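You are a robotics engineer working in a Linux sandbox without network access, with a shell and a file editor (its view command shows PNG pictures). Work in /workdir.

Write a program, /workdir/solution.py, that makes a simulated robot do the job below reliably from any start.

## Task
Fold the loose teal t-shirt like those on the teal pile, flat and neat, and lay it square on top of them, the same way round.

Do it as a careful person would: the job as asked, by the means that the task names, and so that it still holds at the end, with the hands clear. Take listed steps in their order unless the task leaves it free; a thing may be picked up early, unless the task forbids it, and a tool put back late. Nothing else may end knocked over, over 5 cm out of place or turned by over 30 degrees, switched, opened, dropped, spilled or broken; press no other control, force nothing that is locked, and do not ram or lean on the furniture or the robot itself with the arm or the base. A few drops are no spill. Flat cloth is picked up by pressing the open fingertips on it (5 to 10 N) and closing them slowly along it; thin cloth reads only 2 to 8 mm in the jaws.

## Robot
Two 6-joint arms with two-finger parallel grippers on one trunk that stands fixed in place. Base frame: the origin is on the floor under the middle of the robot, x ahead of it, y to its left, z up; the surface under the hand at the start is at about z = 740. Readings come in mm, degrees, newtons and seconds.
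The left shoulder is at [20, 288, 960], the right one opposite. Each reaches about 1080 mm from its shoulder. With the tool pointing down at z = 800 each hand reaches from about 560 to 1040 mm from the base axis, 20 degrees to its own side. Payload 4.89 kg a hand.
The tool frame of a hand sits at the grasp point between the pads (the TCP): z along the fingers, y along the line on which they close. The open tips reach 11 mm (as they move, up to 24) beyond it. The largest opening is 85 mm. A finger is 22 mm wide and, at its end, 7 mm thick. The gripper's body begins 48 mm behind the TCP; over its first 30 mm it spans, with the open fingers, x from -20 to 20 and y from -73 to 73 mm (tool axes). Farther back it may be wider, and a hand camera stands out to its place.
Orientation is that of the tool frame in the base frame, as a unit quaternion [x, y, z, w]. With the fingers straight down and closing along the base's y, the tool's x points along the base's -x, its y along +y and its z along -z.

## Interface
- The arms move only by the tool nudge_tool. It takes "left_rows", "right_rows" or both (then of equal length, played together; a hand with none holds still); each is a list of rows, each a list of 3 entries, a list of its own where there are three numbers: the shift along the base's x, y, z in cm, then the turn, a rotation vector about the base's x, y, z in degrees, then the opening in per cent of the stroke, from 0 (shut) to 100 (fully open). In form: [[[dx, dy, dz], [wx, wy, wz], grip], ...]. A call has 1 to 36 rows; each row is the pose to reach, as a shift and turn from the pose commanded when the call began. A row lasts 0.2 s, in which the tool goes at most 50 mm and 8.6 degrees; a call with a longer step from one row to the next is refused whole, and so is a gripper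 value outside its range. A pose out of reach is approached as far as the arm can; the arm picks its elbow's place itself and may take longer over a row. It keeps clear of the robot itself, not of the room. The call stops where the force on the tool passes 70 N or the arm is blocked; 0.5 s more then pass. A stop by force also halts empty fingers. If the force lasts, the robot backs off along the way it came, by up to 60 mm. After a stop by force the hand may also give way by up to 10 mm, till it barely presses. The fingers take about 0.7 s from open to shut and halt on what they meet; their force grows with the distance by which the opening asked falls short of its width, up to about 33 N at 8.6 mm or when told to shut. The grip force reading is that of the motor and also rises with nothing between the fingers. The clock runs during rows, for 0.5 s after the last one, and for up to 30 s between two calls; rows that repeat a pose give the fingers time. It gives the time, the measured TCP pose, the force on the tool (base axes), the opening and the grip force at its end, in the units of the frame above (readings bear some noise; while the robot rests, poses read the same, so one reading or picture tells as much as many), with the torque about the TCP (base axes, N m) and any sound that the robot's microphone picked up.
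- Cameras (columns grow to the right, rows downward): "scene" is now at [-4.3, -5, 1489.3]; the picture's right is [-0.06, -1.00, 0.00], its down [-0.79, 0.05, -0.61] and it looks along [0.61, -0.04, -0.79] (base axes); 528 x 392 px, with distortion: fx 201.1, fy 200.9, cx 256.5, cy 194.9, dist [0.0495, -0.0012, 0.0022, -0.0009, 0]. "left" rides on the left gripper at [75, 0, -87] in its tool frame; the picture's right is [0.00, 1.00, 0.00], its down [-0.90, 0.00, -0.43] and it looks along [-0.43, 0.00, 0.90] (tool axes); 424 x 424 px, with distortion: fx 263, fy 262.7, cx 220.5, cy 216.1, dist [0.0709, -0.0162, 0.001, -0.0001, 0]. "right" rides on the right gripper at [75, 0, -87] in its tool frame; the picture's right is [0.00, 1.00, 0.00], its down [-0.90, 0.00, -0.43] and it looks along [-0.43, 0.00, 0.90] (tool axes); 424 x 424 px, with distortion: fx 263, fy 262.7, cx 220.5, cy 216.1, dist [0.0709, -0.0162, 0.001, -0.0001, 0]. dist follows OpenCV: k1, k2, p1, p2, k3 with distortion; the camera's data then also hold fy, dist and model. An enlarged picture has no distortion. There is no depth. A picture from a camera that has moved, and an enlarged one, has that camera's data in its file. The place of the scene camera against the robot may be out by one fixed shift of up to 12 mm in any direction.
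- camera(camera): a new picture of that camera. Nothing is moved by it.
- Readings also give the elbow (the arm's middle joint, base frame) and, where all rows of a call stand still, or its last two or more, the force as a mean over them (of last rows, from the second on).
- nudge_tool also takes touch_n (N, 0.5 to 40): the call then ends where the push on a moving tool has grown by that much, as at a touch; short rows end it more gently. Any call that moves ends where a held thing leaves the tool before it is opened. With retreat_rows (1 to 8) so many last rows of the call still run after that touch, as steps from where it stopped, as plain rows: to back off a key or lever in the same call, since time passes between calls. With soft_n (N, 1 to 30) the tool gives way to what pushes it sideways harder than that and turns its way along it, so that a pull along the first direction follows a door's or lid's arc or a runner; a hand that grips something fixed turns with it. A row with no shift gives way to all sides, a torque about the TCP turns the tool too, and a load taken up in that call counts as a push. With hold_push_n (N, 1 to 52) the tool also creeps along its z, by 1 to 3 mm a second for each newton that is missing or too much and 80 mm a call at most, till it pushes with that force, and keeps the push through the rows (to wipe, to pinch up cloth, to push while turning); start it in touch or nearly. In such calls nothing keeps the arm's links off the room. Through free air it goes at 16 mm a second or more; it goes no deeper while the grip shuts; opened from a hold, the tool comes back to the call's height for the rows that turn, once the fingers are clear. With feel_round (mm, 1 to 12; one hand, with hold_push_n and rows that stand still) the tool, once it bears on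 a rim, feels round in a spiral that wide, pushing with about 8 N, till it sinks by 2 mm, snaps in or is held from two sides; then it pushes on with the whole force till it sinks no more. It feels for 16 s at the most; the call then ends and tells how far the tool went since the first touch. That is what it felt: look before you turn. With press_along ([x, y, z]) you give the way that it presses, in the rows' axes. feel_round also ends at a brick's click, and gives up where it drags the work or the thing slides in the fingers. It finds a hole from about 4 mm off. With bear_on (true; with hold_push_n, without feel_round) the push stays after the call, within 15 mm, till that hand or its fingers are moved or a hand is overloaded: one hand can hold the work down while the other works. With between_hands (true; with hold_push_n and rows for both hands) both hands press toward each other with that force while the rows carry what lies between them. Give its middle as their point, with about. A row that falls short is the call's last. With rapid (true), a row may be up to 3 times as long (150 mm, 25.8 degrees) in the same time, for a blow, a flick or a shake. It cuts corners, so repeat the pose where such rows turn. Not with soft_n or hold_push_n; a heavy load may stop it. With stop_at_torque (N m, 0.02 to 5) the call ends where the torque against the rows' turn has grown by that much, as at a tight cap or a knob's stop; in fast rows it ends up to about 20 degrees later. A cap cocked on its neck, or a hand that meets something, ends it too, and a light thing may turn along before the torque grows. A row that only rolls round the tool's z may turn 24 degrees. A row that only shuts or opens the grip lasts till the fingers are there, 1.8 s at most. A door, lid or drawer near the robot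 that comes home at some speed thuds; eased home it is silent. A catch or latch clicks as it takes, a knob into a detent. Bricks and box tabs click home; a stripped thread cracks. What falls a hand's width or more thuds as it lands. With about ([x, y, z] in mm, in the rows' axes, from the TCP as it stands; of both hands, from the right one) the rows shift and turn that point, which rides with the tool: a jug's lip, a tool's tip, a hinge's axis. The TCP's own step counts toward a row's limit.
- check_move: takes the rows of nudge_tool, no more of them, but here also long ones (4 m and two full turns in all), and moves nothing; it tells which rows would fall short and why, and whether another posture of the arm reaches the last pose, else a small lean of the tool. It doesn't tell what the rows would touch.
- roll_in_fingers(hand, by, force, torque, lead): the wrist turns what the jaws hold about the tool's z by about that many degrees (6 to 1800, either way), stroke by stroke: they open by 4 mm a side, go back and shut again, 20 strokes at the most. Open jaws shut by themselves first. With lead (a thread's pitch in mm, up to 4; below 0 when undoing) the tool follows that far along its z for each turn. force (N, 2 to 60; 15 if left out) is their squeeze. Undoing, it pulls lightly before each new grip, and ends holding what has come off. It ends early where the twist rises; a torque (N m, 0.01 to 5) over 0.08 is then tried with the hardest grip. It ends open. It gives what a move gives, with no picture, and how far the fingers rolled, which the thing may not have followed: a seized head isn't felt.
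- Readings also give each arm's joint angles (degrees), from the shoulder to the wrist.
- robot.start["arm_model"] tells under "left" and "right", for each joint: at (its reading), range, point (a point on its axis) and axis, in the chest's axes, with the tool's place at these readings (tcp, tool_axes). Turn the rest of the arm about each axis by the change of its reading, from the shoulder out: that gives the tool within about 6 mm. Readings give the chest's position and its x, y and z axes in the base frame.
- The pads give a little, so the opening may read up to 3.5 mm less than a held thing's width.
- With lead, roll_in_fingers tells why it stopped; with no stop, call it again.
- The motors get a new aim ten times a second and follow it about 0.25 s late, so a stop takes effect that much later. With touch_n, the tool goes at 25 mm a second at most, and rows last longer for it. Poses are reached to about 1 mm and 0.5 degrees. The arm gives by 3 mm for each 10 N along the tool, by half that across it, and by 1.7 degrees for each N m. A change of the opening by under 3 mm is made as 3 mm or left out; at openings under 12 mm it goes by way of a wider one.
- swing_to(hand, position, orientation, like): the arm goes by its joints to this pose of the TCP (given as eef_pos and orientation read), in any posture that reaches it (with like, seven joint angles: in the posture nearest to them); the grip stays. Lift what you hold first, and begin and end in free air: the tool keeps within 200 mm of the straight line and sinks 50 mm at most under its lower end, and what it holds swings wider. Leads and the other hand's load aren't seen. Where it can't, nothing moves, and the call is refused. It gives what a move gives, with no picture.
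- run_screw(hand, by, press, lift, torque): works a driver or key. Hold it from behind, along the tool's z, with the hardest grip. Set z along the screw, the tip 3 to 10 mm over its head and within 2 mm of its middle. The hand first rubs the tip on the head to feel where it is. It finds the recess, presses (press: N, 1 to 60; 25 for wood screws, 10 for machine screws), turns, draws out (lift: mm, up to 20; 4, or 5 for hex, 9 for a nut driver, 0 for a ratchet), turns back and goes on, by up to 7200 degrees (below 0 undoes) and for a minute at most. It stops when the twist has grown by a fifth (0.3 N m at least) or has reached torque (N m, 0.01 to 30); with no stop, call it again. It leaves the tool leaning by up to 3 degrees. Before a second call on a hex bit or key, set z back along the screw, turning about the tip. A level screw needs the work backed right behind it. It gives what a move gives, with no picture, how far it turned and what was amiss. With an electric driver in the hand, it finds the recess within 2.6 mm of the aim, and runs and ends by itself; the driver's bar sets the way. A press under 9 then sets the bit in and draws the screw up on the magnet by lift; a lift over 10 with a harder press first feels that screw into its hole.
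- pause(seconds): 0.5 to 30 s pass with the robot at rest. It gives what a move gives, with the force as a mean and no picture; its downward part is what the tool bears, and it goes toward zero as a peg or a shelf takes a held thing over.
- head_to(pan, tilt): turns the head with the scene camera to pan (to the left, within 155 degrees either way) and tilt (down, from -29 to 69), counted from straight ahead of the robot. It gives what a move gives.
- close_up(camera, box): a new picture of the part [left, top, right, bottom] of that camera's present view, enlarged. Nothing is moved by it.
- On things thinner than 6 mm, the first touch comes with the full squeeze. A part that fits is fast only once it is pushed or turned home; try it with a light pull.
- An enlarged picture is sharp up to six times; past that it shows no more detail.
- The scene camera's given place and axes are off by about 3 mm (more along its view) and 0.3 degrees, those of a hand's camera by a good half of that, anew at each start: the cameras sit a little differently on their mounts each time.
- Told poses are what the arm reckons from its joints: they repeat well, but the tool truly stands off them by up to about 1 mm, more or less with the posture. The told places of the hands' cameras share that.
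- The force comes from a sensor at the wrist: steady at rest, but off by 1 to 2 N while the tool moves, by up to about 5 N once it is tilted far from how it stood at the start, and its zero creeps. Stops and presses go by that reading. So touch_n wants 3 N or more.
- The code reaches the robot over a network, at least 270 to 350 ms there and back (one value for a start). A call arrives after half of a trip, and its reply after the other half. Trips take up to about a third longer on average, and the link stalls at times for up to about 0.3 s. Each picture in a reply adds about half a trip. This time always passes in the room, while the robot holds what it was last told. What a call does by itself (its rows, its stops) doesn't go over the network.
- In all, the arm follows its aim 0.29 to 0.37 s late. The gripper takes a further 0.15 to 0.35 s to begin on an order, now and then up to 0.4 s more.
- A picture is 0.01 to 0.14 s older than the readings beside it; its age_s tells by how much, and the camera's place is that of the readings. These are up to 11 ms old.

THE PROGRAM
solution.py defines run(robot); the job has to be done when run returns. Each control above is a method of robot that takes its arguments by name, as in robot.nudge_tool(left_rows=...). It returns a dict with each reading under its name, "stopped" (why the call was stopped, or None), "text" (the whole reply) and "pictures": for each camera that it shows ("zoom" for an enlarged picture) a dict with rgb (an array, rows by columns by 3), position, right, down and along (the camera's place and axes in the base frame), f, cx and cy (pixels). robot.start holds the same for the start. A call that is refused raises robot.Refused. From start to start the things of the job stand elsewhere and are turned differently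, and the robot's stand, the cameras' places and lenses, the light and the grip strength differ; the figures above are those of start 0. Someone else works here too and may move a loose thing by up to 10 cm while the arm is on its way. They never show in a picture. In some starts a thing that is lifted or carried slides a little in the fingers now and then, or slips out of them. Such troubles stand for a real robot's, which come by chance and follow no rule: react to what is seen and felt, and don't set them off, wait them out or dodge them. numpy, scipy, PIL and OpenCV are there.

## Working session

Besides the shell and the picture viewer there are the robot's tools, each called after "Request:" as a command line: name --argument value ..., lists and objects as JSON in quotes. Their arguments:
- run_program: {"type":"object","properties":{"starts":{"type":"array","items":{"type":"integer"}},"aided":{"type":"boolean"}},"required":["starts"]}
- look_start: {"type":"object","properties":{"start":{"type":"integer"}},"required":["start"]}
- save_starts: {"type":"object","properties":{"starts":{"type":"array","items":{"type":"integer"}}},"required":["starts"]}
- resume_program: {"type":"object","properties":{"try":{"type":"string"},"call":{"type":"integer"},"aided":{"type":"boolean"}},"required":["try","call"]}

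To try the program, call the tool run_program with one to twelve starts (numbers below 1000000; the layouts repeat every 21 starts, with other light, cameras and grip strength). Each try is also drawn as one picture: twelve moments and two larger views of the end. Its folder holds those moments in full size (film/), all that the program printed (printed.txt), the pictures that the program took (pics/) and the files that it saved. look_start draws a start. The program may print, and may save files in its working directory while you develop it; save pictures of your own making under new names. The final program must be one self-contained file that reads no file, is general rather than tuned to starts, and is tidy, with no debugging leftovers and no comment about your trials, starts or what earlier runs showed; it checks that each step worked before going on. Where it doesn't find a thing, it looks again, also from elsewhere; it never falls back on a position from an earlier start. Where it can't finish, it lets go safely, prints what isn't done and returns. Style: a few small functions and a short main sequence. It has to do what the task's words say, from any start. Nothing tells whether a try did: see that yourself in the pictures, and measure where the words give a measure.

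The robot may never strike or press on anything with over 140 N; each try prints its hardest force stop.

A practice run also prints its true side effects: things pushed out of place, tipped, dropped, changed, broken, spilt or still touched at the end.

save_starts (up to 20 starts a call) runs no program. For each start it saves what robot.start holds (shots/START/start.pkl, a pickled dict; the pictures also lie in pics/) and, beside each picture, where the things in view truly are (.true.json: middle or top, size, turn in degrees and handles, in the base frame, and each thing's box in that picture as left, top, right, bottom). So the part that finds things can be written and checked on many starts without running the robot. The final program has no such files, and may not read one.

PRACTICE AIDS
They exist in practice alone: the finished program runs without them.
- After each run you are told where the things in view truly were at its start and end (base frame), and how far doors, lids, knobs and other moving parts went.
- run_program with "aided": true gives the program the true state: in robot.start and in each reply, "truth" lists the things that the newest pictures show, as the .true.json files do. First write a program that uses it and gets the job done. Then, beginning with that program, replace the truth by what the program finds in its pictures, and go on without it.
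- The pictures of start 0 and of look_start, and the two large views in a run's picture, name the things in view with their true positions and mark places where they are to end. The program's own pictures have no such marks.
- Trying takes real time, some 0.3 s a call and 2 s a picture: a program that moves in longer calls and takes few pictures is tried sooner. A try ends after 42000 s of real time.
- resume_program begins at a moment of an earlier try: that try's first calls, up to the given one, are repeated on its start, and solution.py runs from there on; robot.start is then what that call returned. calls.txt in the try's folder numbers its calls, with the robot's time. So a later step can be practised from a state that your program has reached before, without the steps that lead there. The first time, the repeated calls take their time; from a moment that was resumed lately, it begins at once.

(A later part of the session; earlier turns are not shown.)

```bash
cd /workdir; ls dev runs | head -150
```

```text
dev:
__pycache__
core.py
core_v10.py
core_v11.py
core_v5.py
core_v6.py
core_v8.py
core_v9.py
crop.py
devrun.py
e3.py
edit.py
exp1.py
geo.py
lib.py
m.sh
meas.py
mock.py
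mont.py
own.py
pick.py
segv.py
skew.py
stages.py
t1.py
t2.py
t3.py
t4.py
t5.py
t6.py
t7.py
t8.py
topv.py
variants.py

runs:
002_start0
003_start0
004_start21
004_start42
004_start63
004_start84
005_start0
005_start1
005_start105
005_start11
005_start126
005_start14
005_start17
005_start18
005_start2
005_start6
005_start8
005_start9
006_start0
006_start1
006_start14
006_start18
006_start23
006_start25
006_start30
006_start38
006_start43
006_start48
006_start50
006_start54
007_start1
007_start14
007_start17
007_start30
007_start43
007_start50
007_start51
007_start8
007_start9
008_start147
008_start148
008_start149
008_start150
008_start153
008_start154
008_start155
008_start156
008_start159
008_start161
008_start165
008_start167
009_start168
009_start170
009_start171
009_start172
009_start174
009_start177
009_start178
009_start180
009_start182
009_start185
009_start187
009_start188
010_start189
010_start191
010_start192
010_start193
010_start194
010_start196
010_start198
010_start200
010_start201
010_start202
010_start204
010_start208
011_start210
011_start211
011_start212
011_start214
011_start216
011_start217
011_start218
011_start219
011_start222
011_start224
011_start227
011_start228
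```

```bash
cd /workdir/dev; wc -l core.py; sed -n 1,420p core.py
```

```text
1214 core.py
"""Unfold the loose t-shirt, fold it like those on the pile and lay it on top of them.

Lengths are in mm and angles in degrees, in the robot's base frame. A hand's pose is the
vector [x, y, z, lean toward x, lean toward y, yaw, opening].
"""
from collections import namedtuple
from contextlib import suppress
from itertools import product

import cv2
import numpy as np
from scipy import ndimage
from scipy.spatial import cKDTree
from scipy.spatial.transform import Rotation

SIDE = {"left": 1, "right": -1}
OTHER = {"left": "right", "right": "left"}
DOWN = Rotation.from_quat([0, 1, 0, 0])
STROKE = 85.0
GRIP_DEPTH = 18.0
EMPTY = 0.7
TABLE_Z = 740.0
PILE_Z = TABLE_Z + 37
CELL = 2.5
ATTEMPTS, PATIENCE = 5, 430

# The shirt's pattern: (along, across), along counted from the collar toward the hem.
LENGTH, HALF_BODY = 700.0, 232.0
CUFF = np.array([190.0, 365.0])
HALF_OUTLINE = np.array([[30, 0], [26, 45], [12, 77], [26, 91], [69, 210], CUFF, [309, 283], [289, 240], [LENGTH, HALF_BODY]])
OUTLINE = np.vstack([HALF_OUTLINE, HALF_OUTLINE[:0:-1] * [1, -1]])
FOLD, CROSS_FOLD = 125.0, 396.0
SHOULDER_HOLD = np.array([53.0, FOLD])
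CORNER_HOLD = np.array([LENGTH - 16, HALF_BODY - 25])
HANG = CUFF[1] + FOLD + 52

# A folded shirt: (along, across), along counted from its middle toward the collar.
HALF_FOLDED = np.array([[153, 0], [155, 45], [168, 72], [152, 90], [146, 138], [-179, 138]])
FOLDED = np.vstack([HALF_FOLDED, HALF_FOLDED[:0:-1] * [1, -1]])
PILE_SIZE = np.array([372.0, 286.0])
HOLD_SPAN, HOLD_DEPTH = 140.0, 20.0
CARRY_Z, RELEASE_Z = PILE_Z + 369, PILE_Z + 26
ARCH, SHORT, DROP = 0.8, 75, 30

Table = namedtuple("Table", "near far right left")


class Trouble(Exception):
    """A step did not work."""


class Slip(Trouble):
    """The cloth left a hand."""


def trace(*what, **data):
    pass


# ---------------------------------------------------------------- plane geometry

def unit(angle):
    return np.array([np.cos(np.radians(angle)), np.sin(np.radians(angle))])


def bearing(vector):
    return np.degrees(np.arctan2(vector[1], vector[0]))


def wrap(angle, period=360):
    return (angle + period / 2) % period - period / 2


def box(start, end, width):
    return np.array([[start, -width / 2], [end, -width / 2], [end, width / 2], [start, width / 2]])


class Frame(namedtuple("Frame", "origin angle")):
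    """A place and direction on the table."""

    @property
    def axes(self):
        return np.array([unit(self.angle), unit(self.angle + 90)])

    def world(self, points):
        return np.asarray(points) @ self.axes + self.origin

    def local(self, points):
        return (np.asarray(points) - self.origin) @ self.axes.T

    def moved(self, to):
        return Frame(self.world(to), self.angle)


def distance(frame, other):
    return np.linalg.norm(frame.origin - other.origin)


# ---------------------------------------------------------------- arm model

def pose(xy, z, lean=(0, 0), yaw=0, opening=0):
    return np.array([xy[0], xy[1], z, lean[0], lean[1], yaw, opening], float)


def rotation(poses):
    zero = np.zeros_like(poses[..., 0])
    lean = Rotation.from_rotvec(np.stack([poses[..., 4], -poses[..., 3], zero], -1), degrees=True)
    return lean * Rotation.from_rotvec(np.stack([zero, zero, poses[..., 5]], -1), degrees=True) * DOWN


def shoulder(hand):
    return np.array([60.0, 420.0 * SIDE[hand], 960.0])


def arm_shape(hand, poses):
    """For each pose: whether the joints reach it, and spheres (middles, radii) that cover the arm."""
    side, base, up = SIDE[hand], shoulder(hand), np.array([0, 0, 1.0])
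    tcp, gap = poses[:, :3], poses[:, 6:] / 2
    tx, ty, tz = np.moveaxis(rotation(poses).as_matrix(), -1, 0)
    wrist = tcp - 242 * tz
    out = wrist - base
    radius = np.hypot(out[:, 0], out[:, 1])
    heading = np.arctan2(out[:, 1], out[:, 0]) + side * np.arcsin(131 / np.maximum(radius, 131))
    ahead = np.stack([np.cos(heading), np.sin(heading), 0 * heading], -1)
    inward = side * np.cross(ahead, up)
    link = side * np.cross(inward, tz)
    bend = np.linalg.norm(link, axis=1)
    link /= np.maximum(bend, 1e-6)[:, None]
    forward, rise = ((out - 100 * link) * ahead).sum(1), (out - 100 * link)[:, 2]
    span = np.hypot(forward, rise)
    pitch = np.arctan2(forward, rise) - np.arccos(np.clip((span ** 2 + 425 ** 2 - 392 ** 2) / (850 * span), -1, 1))
    elbow = base + 425 * (np.sin(pitch)[:, None] * ahead + np.cos(pitch)[:, None] * up)
    roll = np.degrees(np.arctan2(-(ty * link).sum(1), -(tx * link).sum(1)))
    unwound = abs(roll - poses[:, 5] + np.degrees(heading)) < 120
    reached = (radius > 190) & (span > 170) & (span < 800) & (bend > 0.35) & (abs(roll) < 168) & unwound
    knuckle = wrist - 100 * link
    parts = [(base - 100 * up + 0 * tcp, base + 10 * up, 70, 3), (base + 60 * inward, base + 165 * inward, 74, 3),
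             (base + 138 * inward, elbow + 138 * inward, 58, 11), (elbow, elbow + 165 * inward, 74, 4),
             (elbow, knuckle - 127 * inward, 48, 11), (knuckle - 145 * inward, knuckle, 50, 5),
             (knuckle - 25 * link, wrist, 50, 4), (wrist - 28 * tz, tcp - 90 * tz, 47, 6),
             (tcp - 97 * tz + 45 * tx, tcp - 100 * tz + 81 * tx, 24, 2)]
    for finger in (ty, -ty):
        parts += [(tcp - 70 * tz + (40 + 0.35 * gap) * finger, tcp - 38 * tz + (16 + gap) * finger, 21, 3),
                  (tcp - 20 * tz + (6 + gap) * finger, tcp + (8 - gap / 4) * tz + (4 + gap) * finger, 14, 3)]
    middles = [a + (b - a) * t for a, b, _, count in parts for t in np.linspace(0, 1, count)]
    return reached, np.stack(middles, 1), np.array([r for _, _, r, count in parts for _ in range(count)], float)


def least_gap(middles, radii, others, other_radii):
    square = (middles ** 2).sum(-1)[:, :, None] + (others ** 2).sum(-1)[:, None] - 2 * middles @ others.transpose(0, 2, 1)
    return (np.sqrt(np.maximum(square, 0)) - radii[:, None] - other_radii).min((1, 2))


def allowed(hand, poses, table):
    """Which poses the arm reaches while clear of the table and of what stands around it."""
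    reached, middles, radii = arm_shape(hand, poses)
    x, y, z = np.moveaxis(middles, -1, 0)
    over_table = (x + radii > table.near) & (radii > 22) & (radii < 60)
    hits = over_table & (z - radii < TABLE_Z + 18)
    hits |= over_table & (y + radii > table.left + 110) & (z - radii < np.where(x > table.near + 380, 1060, 810))
    hits |= (y - radii < table.right + 12) | (x + radii > table.far - 15)
    hits |= (np.hypot(x + 30, y) < radii + 110) | ((x - radii < 205) & (z - radii < 790))
    return reached & ~hits.any(1) & (least_gap(middles[:, :12], radii[:12], middles[:, 32:], radii[32:]) > 35)


def arm_gap(hand, poses, other_pose):
    """For each pose, the free distance to the other arm."""
    return least_gap(*arm_shape(hand, poses)[1:], *arm_shape(OTHER[hand], other_pose[None])[1:])


LEANS = np.array([tilt * unit(way) for tilt in range(6, 98, 6) for way in range(0, 360, 20)])


def leaned(hand, wanted, table, other_pose=None, beyond=0):
    """The pose with the least extra lean that brings the TCP, or a point beyond it, to the place; or None."""
    for extra in (np.zeros((1, 2)), LEANS[:72], LEANS[72:]):
        poses = np.tile(wanted, (len(extra), 1))
        poses[:, 3:5] += extra
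        poses[:, :3] -= rotation(poses).apply([0, 0, beyond])
        poses = poses[allowed(hand, poses, table)]
        if len(poses) and other_pose is not None:
            poses = poses[arm_gap(hand, poses, other_pose) > 25]
        if len(poses):
            return poses[0]
    return None


def grip_point(hand_pose):
    return hand_pose[:3] + rotation(hand_pose).apply([0, 0, GRIP_DEPTH])


def steps_between(start, goal, speed):
    """Rows of poses that lead both hands in a straight line from their start to their goal."""
    count = int(np.ceil(max(max(np.linalg.norm((goal[h] - start[h])[:3]) / (0.2 * speed), np.linalg.norm((goal[h] - start[h])[3:6]) / 8,
                                np.degrees((rotation(goal[h]) * rotation(start[h]).inv()).magnitude()) / 7.5, 1) for h in SIDE)))
    return [{h: start[h] + (goal[h] - start[h]) * i / count for h in SIDE} for i in range(1, count + 1)]


def tip_reach(opening):
    """How far the fingertips stand beyond the TCP."""
    return 24 - 57 * (1 - np.sqrt(1 - (max(opening / 2 - 5, 0) / 57) ** 2))


# ---------------------------------------------------------------- robot

class Rig:
    """The robot, moved by absolute poses, with what it knows of the table and of where the pile is and belongs."""

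    def __init__(self, robot):
        self.robot = robot
        self.readings = dict(robot.start)
        self.holding = set()
        self.poses = {hand: pose((0, 0), 0, opening=self.width(hand)) for hand in SIDE}
        self.note(robot.start)
        self.table = find_table(Sight(robot.start["pictures"]["scene"], self.poses))
        self.pile = self.home = None
        self.carried = False

    def width(self, hand):
        return self.readings[hand + "_gripper_width"]

    def note(self, reply):
        self.readings.update(reply)
        for hand, old in self.poses.items():
            turn = Rotation.from_quat(self.readings[hand + "_orientation"])
            along = turn.apply([0, 0, 1])
            lean = np.degrees(np.arccos(np.clip(-along[2], -1, 1))) * unit(bearing(along))
            place = self.readings[hand + "_eef_pos"]
            new = pose(place, place[2], lean, old[5], old[6])
            new[5] -= (rotation(new).inv() * turn).as_rotvec(degrees=True)[2]
            self.poses[hand] = new

    def shifted(self, hand, by=(0, 0, 0), opening=None):
        new = self.poses[hand].copy()
        new[:3] += by
        new[6] = new[6] if opening is None else opening
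        return new

    def plan(self, legs, speed):
        """Rows of poses along straight legs, leaning the tools where the arms need it."""
        rows, now = [], dict(self.poses)
        for leg in legs:
            start, goal = dict(now), {**now, **leg}
            for hand in leg:
                goal[hand] = self.fitted(hand, goal[hand])
            pieces = int(max(np.linalg.norm((goal[h] - start[h])[:3]) for h in leg) // 130) + 1
            for piece in range(1, pieces + 1):
                stop = {h: start[h] + (goal[h] - start[h]) * piece / pieces for h in SIDE}
                for hand in leg:
                    stop[hand] = self.fitted(hand, stop[hand], stop[OTHER[hand]])
                rows += steps_between(now, stop, speed)
                now = stop
        return rows

    def fitted(self, hand, wanted, other_pose=None, beyond=0):
        found = leaned(hand, wanted, self.table, other_pose, beyond)
        if found is None and other_pose is not None:
            found = leaned(hand, wanted, self.table, None, beyond)
        if found is None:
            raise Trouble(f"the {hand} hand cannot reach {wanted[:3].round()}")
        return found

    def send(self, rows, hands, **options):
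        """Send up to 36 rows of absolute poses to the arms; gives why they were stopped, if they were."""
        for hand in hands:
            now, path = self.poses[hand], np.array([row[hand] for row in rows])
            turns = (rotation(path) * rotation(now).inv()).as_rotvec(degrees=True)
            options[hand + "_rows"] = [[((p[:3] - now[:3]) / 10).tolist(), turn.tolist(), float(np.clip(100 * p[6] / STROKE, 0, 100))]
                                       for p, turn in zip(path, turns)]
        reply = self.robot.nudge_tool(**options)
        self.poses.update({hand: rows[-1][hand] for hand in hands})
        self.note(reply)
        trace("play", rig=self, reply=reply)
        stopped = reply["stopped"] or ""
        slipped = "left the tool" in stopped
        lost = {hand for hand in self.holding if self.width(hand) < (1.4 if slipped and hand + " hand" in stopped else EMPTY)}
        self.holding -= lost
        if lost:
            raise Slip(f"the cloth slipped from the {' and '.join(sorted(lost))} hand")
        return "" if slipped else stopped

    def play(self, rows, hands):
        """Go through any number of rows, passing over a few that fall short on the way."""
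        skips = 0
        while rows:
            batch, rows = rows[:36], rows[36:]
            stopped = self.send(batch, hands)
            errors = [max(np.linalg.norm((self.poses[h] - row[h])[:6]) for h in hands) for row in batch]
            if errors[-1] > 15:
                rows, skips = batch[np.argmin(errors) + 1:] + rows, skips + 1
                if stopped or not rows or skips > 6:
                    raise Trouble(f"a move was cut short ({stopped or 'out of reach'})")
                rows = steps_between(self.poses, rows[0], 235) + rows[1:]

    def move(self, *legs, speed=235, rest=0):
        """Go through legs, each a dict of goal poses by hand, and then rest for some rows."""
        rows = self.plan(legs, speed)
        self.play(rows + rows[-1:] * rest, [h for h in SIDE if any(h in leg for leg in legs)])

    def feel(self, leg, force):
        """Go slowly along a short leg till the push or pull has grown by a force."""
        self.send(self.plan([leg], 25)[:36], list(leg), touch_n=force)

    def shut(self, hands, press=None, least=1.0):
        """Close the fingers on cloth, pressing them on the table meanwhile if asked."""
        shares = (1, 0) if press else (0,)
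        rows = [{h: self.shifted(h, opening=self.poses[h][6] * share) for h in hands} for share in shares]
        self.send(rows, hands, **({"hold_push_n": press, "press_along": [0, 0, -1]} if press else {}))
        self.holding |= {hand for hand in hands if self.width(hand) >= least}
        return self.holding >= set(hands)

    def picture(self, camera):
        picture = self.robot.camera(camera=camera)["pictures"][camera]
        return Sight(picture, self.poses)


# ---------------------------------------------------------------- seeing

def project(picture, points):
    """Pixel columns and rows of points; far outside the picture for those behind the camera."""
    axes = np.array([picture["right"], picture["down"], picture["along"]], np.float32)
    x, y, depth = np.moveaxis((np.float32(points) - np.float32(picture["position"])) @ axes.T, -1, 0)
    x, y = x / np.maximum(depth, 1), y / np.maximum(depth, 1)
    k1, k2, p1, p2, _ = (float(k) for k in picture.get("dist", np.zeros(5)))
    r2 = np.minimum(x * x + y * y, 4)
    scale = 1 + k1 * r2 + k2 * r2 * r2
    column = picture["f"] * (x * scale + 2 * p1 * x * y + p2 * (r2 + 2 * x * x)) + picture["cx"]
    row = picture.get("fy", picture["f"]) * (y * scale + p1 * (r2 + 2 * y * y) + 2 * p2 * x * y) + picture["cy"]
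    return np.float32(np.where(depth > 1, column, -99)), np.float32(row)


def robot_mask(picture, poses):
    """The pixels that the arms may cover."""
    height, width = picture["rgb"].shape[:2]
    columns, rows = np.meshgrid(np.arange(1.5, width, 4), np.arange(1.5, height, 4))
    x, y = (columns - picture["cx"]) / picture["f"], (rows - picture["cy"]) / picture["f"]
    k1, k2 = picture.get("dist", np.zeros(5))[:2]
    scale = 1
    for _ in range(3):
        r2 = (x * x + y * y) / scale ** 2
        scale = 1 + k1 * r2 + k2 * r2 * r2
    rays = np.stack([x, y, scale], -1) @ np.array([picture["right"], picture["down"], picture["along"]])
    rays = np.float32(rays / np.linalg.norm(rays, axis=-1, keepdims=True))
    covered = np.zeros(x.shape, bool)
    for hand in SIDE:
        _, middles, radii = arm_shape(hand, poses[hand][None])
        offsets = middles[0] - picture["position"]
        square = (offsets ** 2).sum(1) - radii ** 2
        outside = square > 500
        covered |= (rays @ np.float32(offsets[outside].T) > np.sqrt(square[outside])).any(-1)
    return cv2.resize(np.uint8(covered) * 255, (width, height)) > 40


class Sight:
    """A picture sorted into teal cloth (1), other things (-1) and what the arms hide (0)."""

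    def __init__(self, picture, poses):
        self.picture = picture
        red, green, blue = cv2.split(np.log(cv2.GaussianBlur(np.float32(picture["rgb"]), (0, 0), 0.8) + 3))
        free = ~robot_mask(picture, poses)
        teal = (green - red - 0.8 * abs(blue - green - 0.03) > 0.2) & free
        teal = cv2.morphologyEx(np.uint8(teal), cv2.MORPH_OPEN, np.ones((3, 3), np.uint8))
        cloth = ndimage.binary_fill_holes(cv2.morphologyEx(teal, cv2.MORPH_CLOSE, np.ones((5, 5), np.uint8)))
        self.cloth = np.float32(np.where(cloth, 1, -1) * free)
        self.warmth = np.float32(np.where(free, red - blue, np.nan))
        self.orange = np.float32(cloth & free) * np.minimum(red - green, (red - blue) / 1.8)
        self.cream = np.float32(cloth & free & (abs(red - green) < 0.2) & (green > np.median(green[teal > 0]) + 0.45)
                                if teal.any() else teal)

    def at(self, layer, points):
        """The layer's values at a grid of points."""
        return cv2.remap(getattr(self, layer), *project(self.picture, points), cv2.INTER_LINEAR)


def largest(mask):
    """The largest connected piece of a mask."""
    labels = ndimage.label(mask, np.ones((3,) * mask.ndim))[0]
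    return labels == np.bincount(labels.ravel(), minlength=2)[1:].argmax() + 1


def area(mask):
    """The area of a mask on a plan, in cm2."""
    return mask.sum() * CELL ** 2 / 100


def grid(xs, ys, z):
    return np.stack(np.broadcast_arrays(np.float32(xs)[:, None], np.float32(ys)[None], np.float32(z)), -1)


def find_table(sight):
    """The rectangle along whose sides the wood's warm colour changes most."""
    xs, ys = np.arange(100, 1400, 5), np.arange(-1300, 900, 5)
    points = grid(xs, ys, TABLE_Z)
    warmth = np.where(sight.at("cloth", points) < -0.99, sight.at("warmth", points), np.nan)
    along_x = np.nan_to_num(np.clip(np.roll(warmth, 2, 0) - np.roll(warmth, -2, 0), -0.5, 0.5))
    along_y = np.nan_to_num(np.clip(np.roll(warmth, 2, 1) - np.roll(warmth, -2, 1), -0.5, 0.5))
    far, near, sides = along_x.cumsum(1), abs(ndimage.uniform_filter1d(along_x, 9, 1)).cumsum(1), along_y.cumsum(0)
    best = (0, None)
    for depth in range(140, 149, 2):
        ends = near[:-depth] + far[depth:]
        side = sides[depth:] - sides[:-depth]
        for width in range(238, 250, 2):
            score = ends[:, width:] - ends[:, :-width] + side[:, width:] - side[:, :-width] - 0.6 * width
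            i, j = np.unravel_index(score.argmax(), score.shape)
            if best[1] is None or score[i, j] > best[0]:
                best = (score[i, j], Table(xs[i], xs[i + depth], ys[j], ys[j + width]))
    trace("table", best)
    return best[1]


class Plan:
    """What some pictures show on a level plane over the table."""

    def __init__(self, sights, table, z, agree=False):
        self.corner = np.array([table.near - 100.0, table.right - 20.0])
        self.points = grid(np.arange(self.corner[0], table.far + 60, CELL),
                           np.arange(self.corner[1], table.left + 130, CELL), z)
        self.sights = sights
        votes = np.array([sight.at("cloth", self.points) for sight in sights])
        nearness = np.array([((self.points - np.float32(s.picture["position"])) ** 2).sum(-1) / 1e5 for s in sights]) ** -4
```

```bash
cd /workdir/dev; sed -n 420,820p core.py
```

```text
        nearness = np.array([((self.points - np.float32(s.picture["position"])) ** 2).sum(-1) / 1e5 for s in sights]) ** -4
        self.weights = abs(votes) * nearness + 1e-12
        self.weights /= self.weights.sum(0)
        vote = (votes * self.weights).sum(0)
        self.bare = (votes < -0.3).any(0) if agree else vote < -0.05
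        self.cloth = (vote > 0.05) & ~self.bare

    def spots(self, layer, least=0.5):
        """Where a colour of the print shows."""
        return sum(s.at(layer, self.points) * w for s, w in zip(self.sights, self.weights)) > least

    def places(self, mask):
        return np.argwhere(mask) * CELL + self.corner

    def inside(self, polygon, margin=0):
        cells = np.int32(np.round((np.asarray(polygon) - self.corner)[:, ::-1] / CELL))
        mask = cv2.fillPoly(np.zeros(self.cloth.shape, np.uint8), [cells], 1)
        if margin:
            cv2.polylines(mask, [cells], True, int(margin > 0), int(2 * abs(margin) / CELL))
        return mask > 0

    def leave_out(self, polygon, margin):
        """Forget the cloth within a polygon, and all but the largest piece outside it."""
        self.cloth = largest(self.cloth & ~self.inside(polygon, margin))
        return self

    def rim(self):
        """Where the cloth is seen to end."""
        return self.cloth & ~ndimage.binary_erosion(self.cloth) & ndimage.binary_dilation(self.bare, iterations=2)

    def edge(self):
        return self.places(self.rim())

    def fit(self, outline, frame, scales=(60, 40, 25, 15, 10, 8), edge=None):
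        """Move a frame till the outline, given in that frame, lies on the cloth's edge."""
        samples, normals = [], []
        for a, b in zip(outline, np.roll(outline, -1, 0)):
            count = int(np.linalg.norm(b - a) // 3) + 1
            samples += list(np.linspace(a, b, count, endpoint=False))
            normals += [unit(bearing(b - a) + 90)] * count
        samples, normals, edge = np.array(samples), np.array(normals), self.edge() if edge is None else edge
        tree, middle = cKDTree(samples), samples.mean(0)
        for scale in np.repeat(scales, 3):
            seen = frame.local(edge)
            off, nearest = tree.query(seen)
            normal, arm = normals[nearest], seen - middle
            slopes = np.c_[normal, (arm[:, 0] * normal[:, 1] - arm[:, 1] * normal[:, 0]) / 200]
            weighted = slopes.T / (1 + (off / scale) ** 2) ** 2
            step = np.linalg.solve(weighted @ slopes + np.eye(3), weighted @ ((seen - samples[nearest]) * normal).sum(1))
            frame = Frame(frame.world(middle + step[:2]), frame.angle + np.degrees(step[2] / 200))
            frame = Frame(frame.world(-middle), frame.angle)
        return frame

    def misfit(self, polygon, margin):
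        """The area of cloth well outside a polygon and of bare ground well inside it."""
        return area(self.cloth & ~self.inside(polygon, margin) | self.bare & self.inside(polygon, -margin))


def find_prints(plan):
    """For each print that shows whole, the frame of a folded shirt that bears it."""
    labels = ndimage.label(ndimage.binary_closing(plan.spots("orange", 0.27), iterations=3))[0]
    cream, found = plan.places(plan.spots("cream")), []
    for label in np.flatnonzero(np.bincount(labels.ravel())[1:] * CELL ** 2 > 3500) + 1:
        field = plan.places(ndimage.binary_fill_holes(labels == label))
        middle = field.mean(0)
        up = np.linalg.eigh(np.cov(field.T))[1][:, 0]
        around = cream[np.linalg.norm(cream - middle, axis=1) < 140] - middle
        up = up if (around @ up).sum() < 0 else -up
        found.append(Frame(middle + 18 * up, bearing(up)))
    return found


def print_near(plan, expected, radius):
    """The frame of a folded shirt whose print shows within a radius of where it is expected, or None."""
    return next((frame for frame in find_prints(plan) if distance(frame, expected) < radius), None)


def find_pile(plan, expected):
    """The pile's frame (at its middle, pointing to the collar), near the expected one if there is one; or None."""
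    best = (0.5, None)
    for guess in find_prints(plan):
        if not expected or distance(guess, expected) < 160:
            frame = plan.fit(FOLDED, guess, (20, 12, 8, 5))
            band = plan.inside(frame.world(FOLDED), 14) & ~plan.inside(frame.world(FOLDED), -14)
            share = (band & plan.rim()).sum() * CELL / (2 * PILE_SIZE.sum())
            trace("pile", guess, frame, share)
            if share > best[0]:
                best = (share, frame)
    return best[1]


def corner_near(plan, point, inset):
    """Where to pinch the cloth's corner at a point, and the bearing from the corner into the cloth."""
    cloth = plan.places(plan.cloth)
    inward = bearing(cloth[np.linalg.norm(cloth - point, axis=1) < 50].mean(0) - point)
    return point + inset * unit(inward), inward


def find_tip(plan, pile, expected=None):
    """The point of a heap that sticks out most on the side facing the robot, with room for the fingers beside the pile."""
    depth = ndimage.distance_transform_edt(~plan.bare) * plan.cloth * CELL
    beyond = ndimage.distance_transform_edt(depth < min(32, depth.max() * 0.9)) * CELL
    places = plan.edge()
    score = (beyond - 500 * plan.inside(pile.world(FOLDED), 55))[plan.rim()] - 0.4 * places[:, 0]
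    if expected is not None:
        score -= 0.25 * np.maximum(np.linalg.norm(places - expected, axis=1) - 100, 0)
    best = (score > score.max() - 6) & (np.linalg.norm(places - places[score.argmax()], axis=1) < 40)
    return places[best].mean(0)


def find_lowest(sights, top):
    """Where to take the lowest corner of the cloth that hangs from a point."""
    offsets, heights = np.arange(-150, 151, 5), np.arange(PILE_Z + 20, top[2] - 250, 5)
    points = np.array([grid(top[0] + offsets, top[1] + offsets, z) for z in heights])
    votes = np.array([sight.at("cloth", points.reshape(len(heights), -1, 3)) for sight in sights])
    solid = ((votes > 0.3).sum(0) >= 2) & (votes > -0.3).all(0)
    cloth = points[largest(solid.reshape(points.shape[:3]))]
    if not len(cloth):
        raise Trouble("the hanging shirt is not in sight")
    lowest = cloth[cloth[:, 2] < cloth[:, 2].min() + 6].mean(0)
    around = cloth[np.linalg.norm(cloth - lowest, axis=1) < 25].mean(0)
    return np.array([*(lowest[:2] + around[:2]) / 2, lowest[2] + 20], float)


def upright_view(sight, poses):
    """The cloth on the upright plane through both hands: 5 mm a cell, downward and from the left hand to the right."""
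    left, right = poses["left"][:3], poses["right"][:3]
    line = np.linspace(left, right, int(np.linalg.norm(right - left) / 5))
    drop = np.arange(0, min(left[2], right[2]) - TABLE_Z, 5)
    return sight.at("cloth", line - drop[:, None, None] * [0, 0, 1])


# ---------------------------------------------------------------- basic acts

def parked(*hands):
    return {hand: pose((440, 400 * SIDE[hand]), 1150, opening=STROKE) for hand in hands}


def lifted(rig, hands, z):
    """The leg that takes hands straight up to a height, unless they are above it."""
    return {hand: rig.shifted(hand, (0, 0, max(0, z - rig.poses[hand][2]))) for hand in hands}


def viewpoint(hand, target, z=1200):
    """A pose from which the hand's camera looks down at a place on the table."""
    base = shoulder(hand)[:2]
    out = np.asarray(target) - [50, 0] - base
    xy = base + unit(bearing(out)) * np.clip(np.linalg.norm(out), 360, 690 + 0.5 * (1200 - z))
    lean = np.degrees(np.arctan((target - xy + [75, 0]) / (z + 87 - TABLE_Z))) - [12, 0]
    return pose(xy, z, lean, 0, STROKE)


def look(rig, targets, z=1200, first=()):
    """Pictures from the given hands, each brought over its target."""
    rig.move(*first, {hand: viewpoint(hand, target, z) for hand, target in targets.items()})
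    return [rig.picture(hand) for hand in targets]


def shirt_plan(rig, sights, height, margin=12):
    """The loose shirt as the pictures show it beside the pile, taken to lie at a height over the table."""
    plan = Plan(sights, rig.table, TABLE_Z + height).leave_out(rig.pile.world(FOLDED), margin)
    if area(plan.cloth) < 25 or plan.rim().sum() < 20:
        raise Trouble("the loose shirt is not in sight")
    return plan


def pinch_poses(table, hand, xy, yaw, opening, surface=TABLE_Z + 3, slack=30, tilt=0, flips=(0, 180), toe=(0, 0)):
    """Poses with both fingertips on a place, closing across the yaw and leaning along it; the nearest to the wish first.

    The toe is a small lean toward the cloth, which keeps the outer finger on the table beside a thick edge.
    """
    tilts, turns, flips = (v.ravel() for v in np.meshgrid(range(-48, 49, 6), range(-slack, slack + 1, 10), flips))
    heading = bearing(xy - shoulder(hand)[:2])
    yaws = heading + wrap(yaw + turns + flips - heading)
    ways, closing, reach = unit(yaws).T, unit(yaws + 90).T, tip_reach(opening)
    leans = ways * tilts[:, None] + closing * (closing @ toe)[:, None]
    cosines, sines = unit(tilts)
    poses = np.c_[xy - reach * np.sin(np.radians(leans)), surface + reach * cosines + 11 * abs(sines),
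                  leans, yaws, np.full(len(yaws), opening)]
    poses = poses[np.argsort(abs(tilts - tilt) + 0.6 * abs(turns) + 0.05 * abs(yaws))]
    return poses[allowed(hand, poses, table) & allowed(hand, poses + [0, 0, 70, 0, 0, 0, 0], table)]


def plan_pinch(rig, places, **wishes):
    """A pinching pose for each hand's place, with the arms clear of each other; a wish may be given by hand."""
    choices = {hand: rig.poses[hand][None] for hand in SIDE}
    for hand, place in places.items():
        own = {name: wish[hand] if isinstance(wish, dict) else wish for name, wish in wishes.items()}
        choices[hand] = pinch_poses(rig.table, hand, place, **own)
    first, second = sorted(SIDE, key=lambda hand: len(choices[hand]))
    for chosen in choices[first][:40]:
        clear = choices[second][arm_gap(second, choices[second], chosen) > 25]
        if len(clear):
            return {hand: chosen if hand == first else clear[0] for hand in places}
    raise Trouble("the shirt cannot be reached where it is to be pinched")


def raised(poses, by, opening=None):
    return {hand: np.r_[p[:2], p[2] + by, p[3:6], p[6] if opening is None else opening] for hand, p in poses.items()}


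def pinch(rig, poses, above=60, press=7, least=1.0):
    """Press the open fingertips on the cloth and close them; tell whether all the hands caught enough."""
    rig.move(raised(poses, above), raised(poses, 14), raised(poses, 1))
    if rig.shut(list(poses), press, least):
        return True
    rig.holding -= set(poses)
    rig.move(raised(poses, 4), rest=3)
    rig.move(raised(poses, 60))
    return False


def let_go(rig, hands, opening=28):
    """Open the hands; gives the leg that takes them back and up."""
    rig.holding -= set(hands)
    rig.move({hand: rig.shifted(hand, opening=opening) for hand in hands})
    return {hand: rig.shifted(hand, rotation(rig.poses[hand]).apply([0, 0, -50]) + [0, 0, 25]) for hand in hands}


# ---------------------------------------------------------------- opening the shirt out

def free_middle(rig):
    """The y nearest to the robot's middle about which the shirt's length finds room beside the pile."""
    return max(rig.pile.world(FOLDED)[:, 1].max() + 14 + LENGTH / 2, min(0, rig.table.left - LENGTH / 2))


def front_line(table):
    """The x up to which the shirt is laid toward the robot."""
    return max(table.near + 22, 340)


def survey(rig):
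    """Look the table over and note where the pile is; gives the loose shirt's plan, or None if it lies on the pile."""
    table = rig.table
    for shift in (0, -110, 110):
        x = (table.near + table.far) / 2 + shift
        sights = look(rig, {"left": (x, table.left - 380), "right": (x, table.right + 340 + shift / 2)}, 1230)
        rig.pile = find_pile(Plan(sights, table, PILE_Z), rig.pile) or rig.pile
        if rig.pile:
            plan = Plan(sights, table, TABLE_Z + 15, agree=True).leave_out(rig.pile.world(FOLDED), 20)
            trace("survey", area(plan.cloth), plan=plan)
            if area(plan.cloth) > 150:
                return plan
            if rig.carried:
                return None
    raise Trouble("the loose shirt is not in sight" if rig.pile else "the pile is not in sight")


def take_tip(rig, plan):
    """Pinch the part of the loose shirt that sticks out most, with the left hand if it gets there."""
    tip = find_tip(plan, rig.pile)
    for attempt in range(5):
        hand = "left" if len(pinch_poses(rig.table, "left", tip, 0, 50, slack=90)) > 10 else "right"
        rig.move({**parked(OTHER[hand]), hand: viewpoint(hand, tip + [30, 0], 1000)})
        plan = shirt_plan(rig, [rig.picture(hand)], 8, 20)
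        expected, tip = tip, find_tip(plan, rig.pile, tip)
        trace("tip", expected, tip, plan=plan, marks=[expected, tip])
        if np.linalg.norm(tip - expected) < 90:
            place, inward = corner_near(plan, tip, 5 + 6 * attempt)
            if pinch(rig, plan_pinch(rig, {hand: place}, yaw=inward, opening=50, slack=90), above=130):
                return
    raise Trouble("the loose shirt could not be picked up")


def hanging_pose(rig, hand):
    """As high as the hand gets over a part of the table that both hands reach."""
    xy = np.array([np.clip(rig.table.near + 200, 600, 680), min(0, rig.table.left - 150)])
    out = xy - shoulder(hand)[:2]
    z = 1060 + np.sqrt(790 ** 2 - (np.sqrt(out @ out - 131 ** 2) - 242) ** 2)
    heading = bearing(out) + 10 * SIDE[hand]
    return pose(xy, z, 90 * unit(heading), heading)


def take_lowest(rig, holder):
    """Let the shirt hang from one hand and take its lowest corner with the other."""
    hand, top = OTHER[holder], hanging_pose(rig, holder)
    side = SIDE[hand]
    heading = bearing(top[:2] - shoulder(hand)[:2]) - 12 * side

    def facing(point, away, around=0):
        turned = heading - side * around / 2
        return pose(point[:2] - away * unit(heading - side * around), point[2], 75 * unit(turned), turned, STROKE)

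    corner = top[:3] + [*20 * unit(top[5]), -760]
    first = [lifted(rig, [holder], 1000)]
    for attempt in range(4):
        rig.move(*first, {holder: top, hand: facing(corner, 230, 42)}, rest=8)
        sights, first = [rig.picture("scene"), rig.picture(hand)], []
        corner = find_lowest(sights, top)
        rig.move({hand: facing(corner, 130)})
        rough, corner = corner, find_lowest(sights + [rig.picture(hand)], top)
        trace("lowest", rough, corner, truth=True)
        rig.move({hand: facing(corner, 80)}, {hand: facing(corner, -2 - 12 * (attempt % 2))}, speed=160)
        if rig.shut([hand]):
            trace("took", shoot=[hand], rig=rig, truth=True)
            return
        rig.move({hand: facing(corner, 0)}, {hand: facing(corner, 150)})
        top[5] += 35 * SIDE[holder]
    raise Trouble("the lowest corner of the shirt could not be taken")


def spread_poses(x, middle, span, z, tilt=30):
    return {hand: pose((x, middle + side * span / 2), z, tilt * unit(-50 * side), -50 * side) for hand, side in SIDE.items()}


def hem_hand_of(rig):
    """The hand at the hem, if the shirt hangs open between a hem corner and the opposite cuff."""
    cloth = largest(upright_view(rig.picture("scene"), rig.poses) > 0)
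    depths = 5 * (cloth * np.arange(len(cloth))[:, None]).max(0)
    near_left, near_right = depths[14:30].mean(), depths[-30:-14].mean()
    trace("diagonal", depths[::8], cloth.sum() / 4, near_left, near_right, truth=True)
    if np.array_split(depths, 3)[1].mean() < 285 or abs(near_left - near_right) < 50:
        return None
    return "left" if near_left < near_right else "right"


def hands_apart(rig):
    return np.linalg.norm((rig.poses["left"] - rig.poses["right"])[:3])


def stretch_out(rig):
    """Bring both hands level over the far part of the table and draw the cloth between them taut."""
    span = hands_apart(rig) + 10
    rig.move(spread_poses(front_line(rig.table) + 490, min(free_middle(rig) / 2, rig.table.left - span / 2), span, 1330))
    rig.feel({hand: rig.shifted(hand, (0, 45 * side, 0)) for hand, side in SIDE.items()}, 3.5)


def hand_over(rig, holder):
    """Leave the shirt hanging from the other hand."""
    span, top = hands_apart(rig), hanging_pose(rig, OTHER[holder])
    level = spread_poses(top[0], top[1], 0.8 * span, 1370, 60)
    under = level[holder].copy()
    under[:3] = top[:3] + np.array([0, 0.42 * SIDE[holder], -0.72]) * span
    rig.move(level, {OTHER[holder]: top, holder: under})
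    let_go(rig, [holder], STROKE)


def take_off_pile(rig):
    """Lift a badly laid shirt off the pile, by a shoulder if that can be had, and pass it to the left hand."""
    rig.move(parked("left"))
    for place in ([125, -105], [125, 105], [70, 0], [-60, 0]):
        poses = pinch_poses(rig.table, "right", rig.pile.world(place), rig.pile.angle, 40, PILE_Z + 8, slack=90)
        if len(poses) and pinch(rig, {"right": poses[0]}, above=90):
            take_lowest(rig, "right")
            hand_over(rig, "right")
            return
    raise Trouble("the shirt could not be taken off the pile")


def pick_up(rig):
    """Find the pile and the shirt, and take the shirt in one hand."""
    plan = survey(rig)
    rig.note(rig.robot.head_to(pan=float(bearing([700, free_middle(rig) / 2])), tilt=38))
    if plan:
        take_tip(rig, plan)
    else:
        take_off_pile(rig)


def hold_diagonally(rig, holder):
    """Pass the shirt from hand to hand till they hold a hem corner and the opposite cuff; gives the hand at the hem."""
    for attempt in range(4):
        if attempt:
            hand_over(rig, holder)
            holder = OTHER[holder]
        take_lowest(rig, holder)
        trace("span", hands_apart(rig))
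        if hands_apart(rig) > 630:
            stretch_out(rig)
            hem_hand = hem_hand_of(rig)
            if hem_hand:
                return hem_hand
    raise Trouble("the shirt did not open out")


def take_shoulder(rig, hem_hand):
    """Lay the hanging sleeve on the table and move the hand at the cuff over to its shoulder; gives the places held."""
    hand, side = OTHER[hem_hand], SIDE[hem_hand]
    x, y = rig.poses[hem_hand][:2]
    laid = spread_poses(front_line(rig.table) + 10, (y + rig.poses[hand][1]) / 2, hands_apart(rig) - 30, 845, 0)
    rig.move(raised(rig.poses, -85), laid)
    cuff = np.array([x - 30, y - 200 * side])
    first = [let_go(rig, [hand], STROKE)]
    for attempt in range(3):
        plan = shirt_plan(rig, look(rig, {hand: cuff - [90, 170 * side]}, 1100, first), 4, 15)
        edge = plan.edge()
        edge = edge[edge[:, 0] > cuff[0] - 230]
        if len(edge) < 100:
            break
        cuff, first = edge[(edge @ unit(33 * side)).argmax()], []
        frame = Frame(Frame(cuff, 133 * side).world(-CUFF * [1, -side]), 133 * side)
        frame = plan.fit(OUTLINE, frame, edge=edge)
        place = frame.world((SHOULDER_HOLD + [4 * attempt, 0]) * [1, -side])
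        trace("cuff", cuff - [x, y], frame, plan=plan, marks=[cuff, place], outline=frame.world(OUTLINE), truth=True)
        if pinch(rig, plan_pinch(rig, {hand: place}, yaw=frame.angle, opening=40, slack=50)):
            return {hand: SHOULDER_HOLD, hem_hand: CORNER_HOLD}
    raise Trouble("the shoulder could not be taken")


# ---------------------------------------------------------------- folding
```

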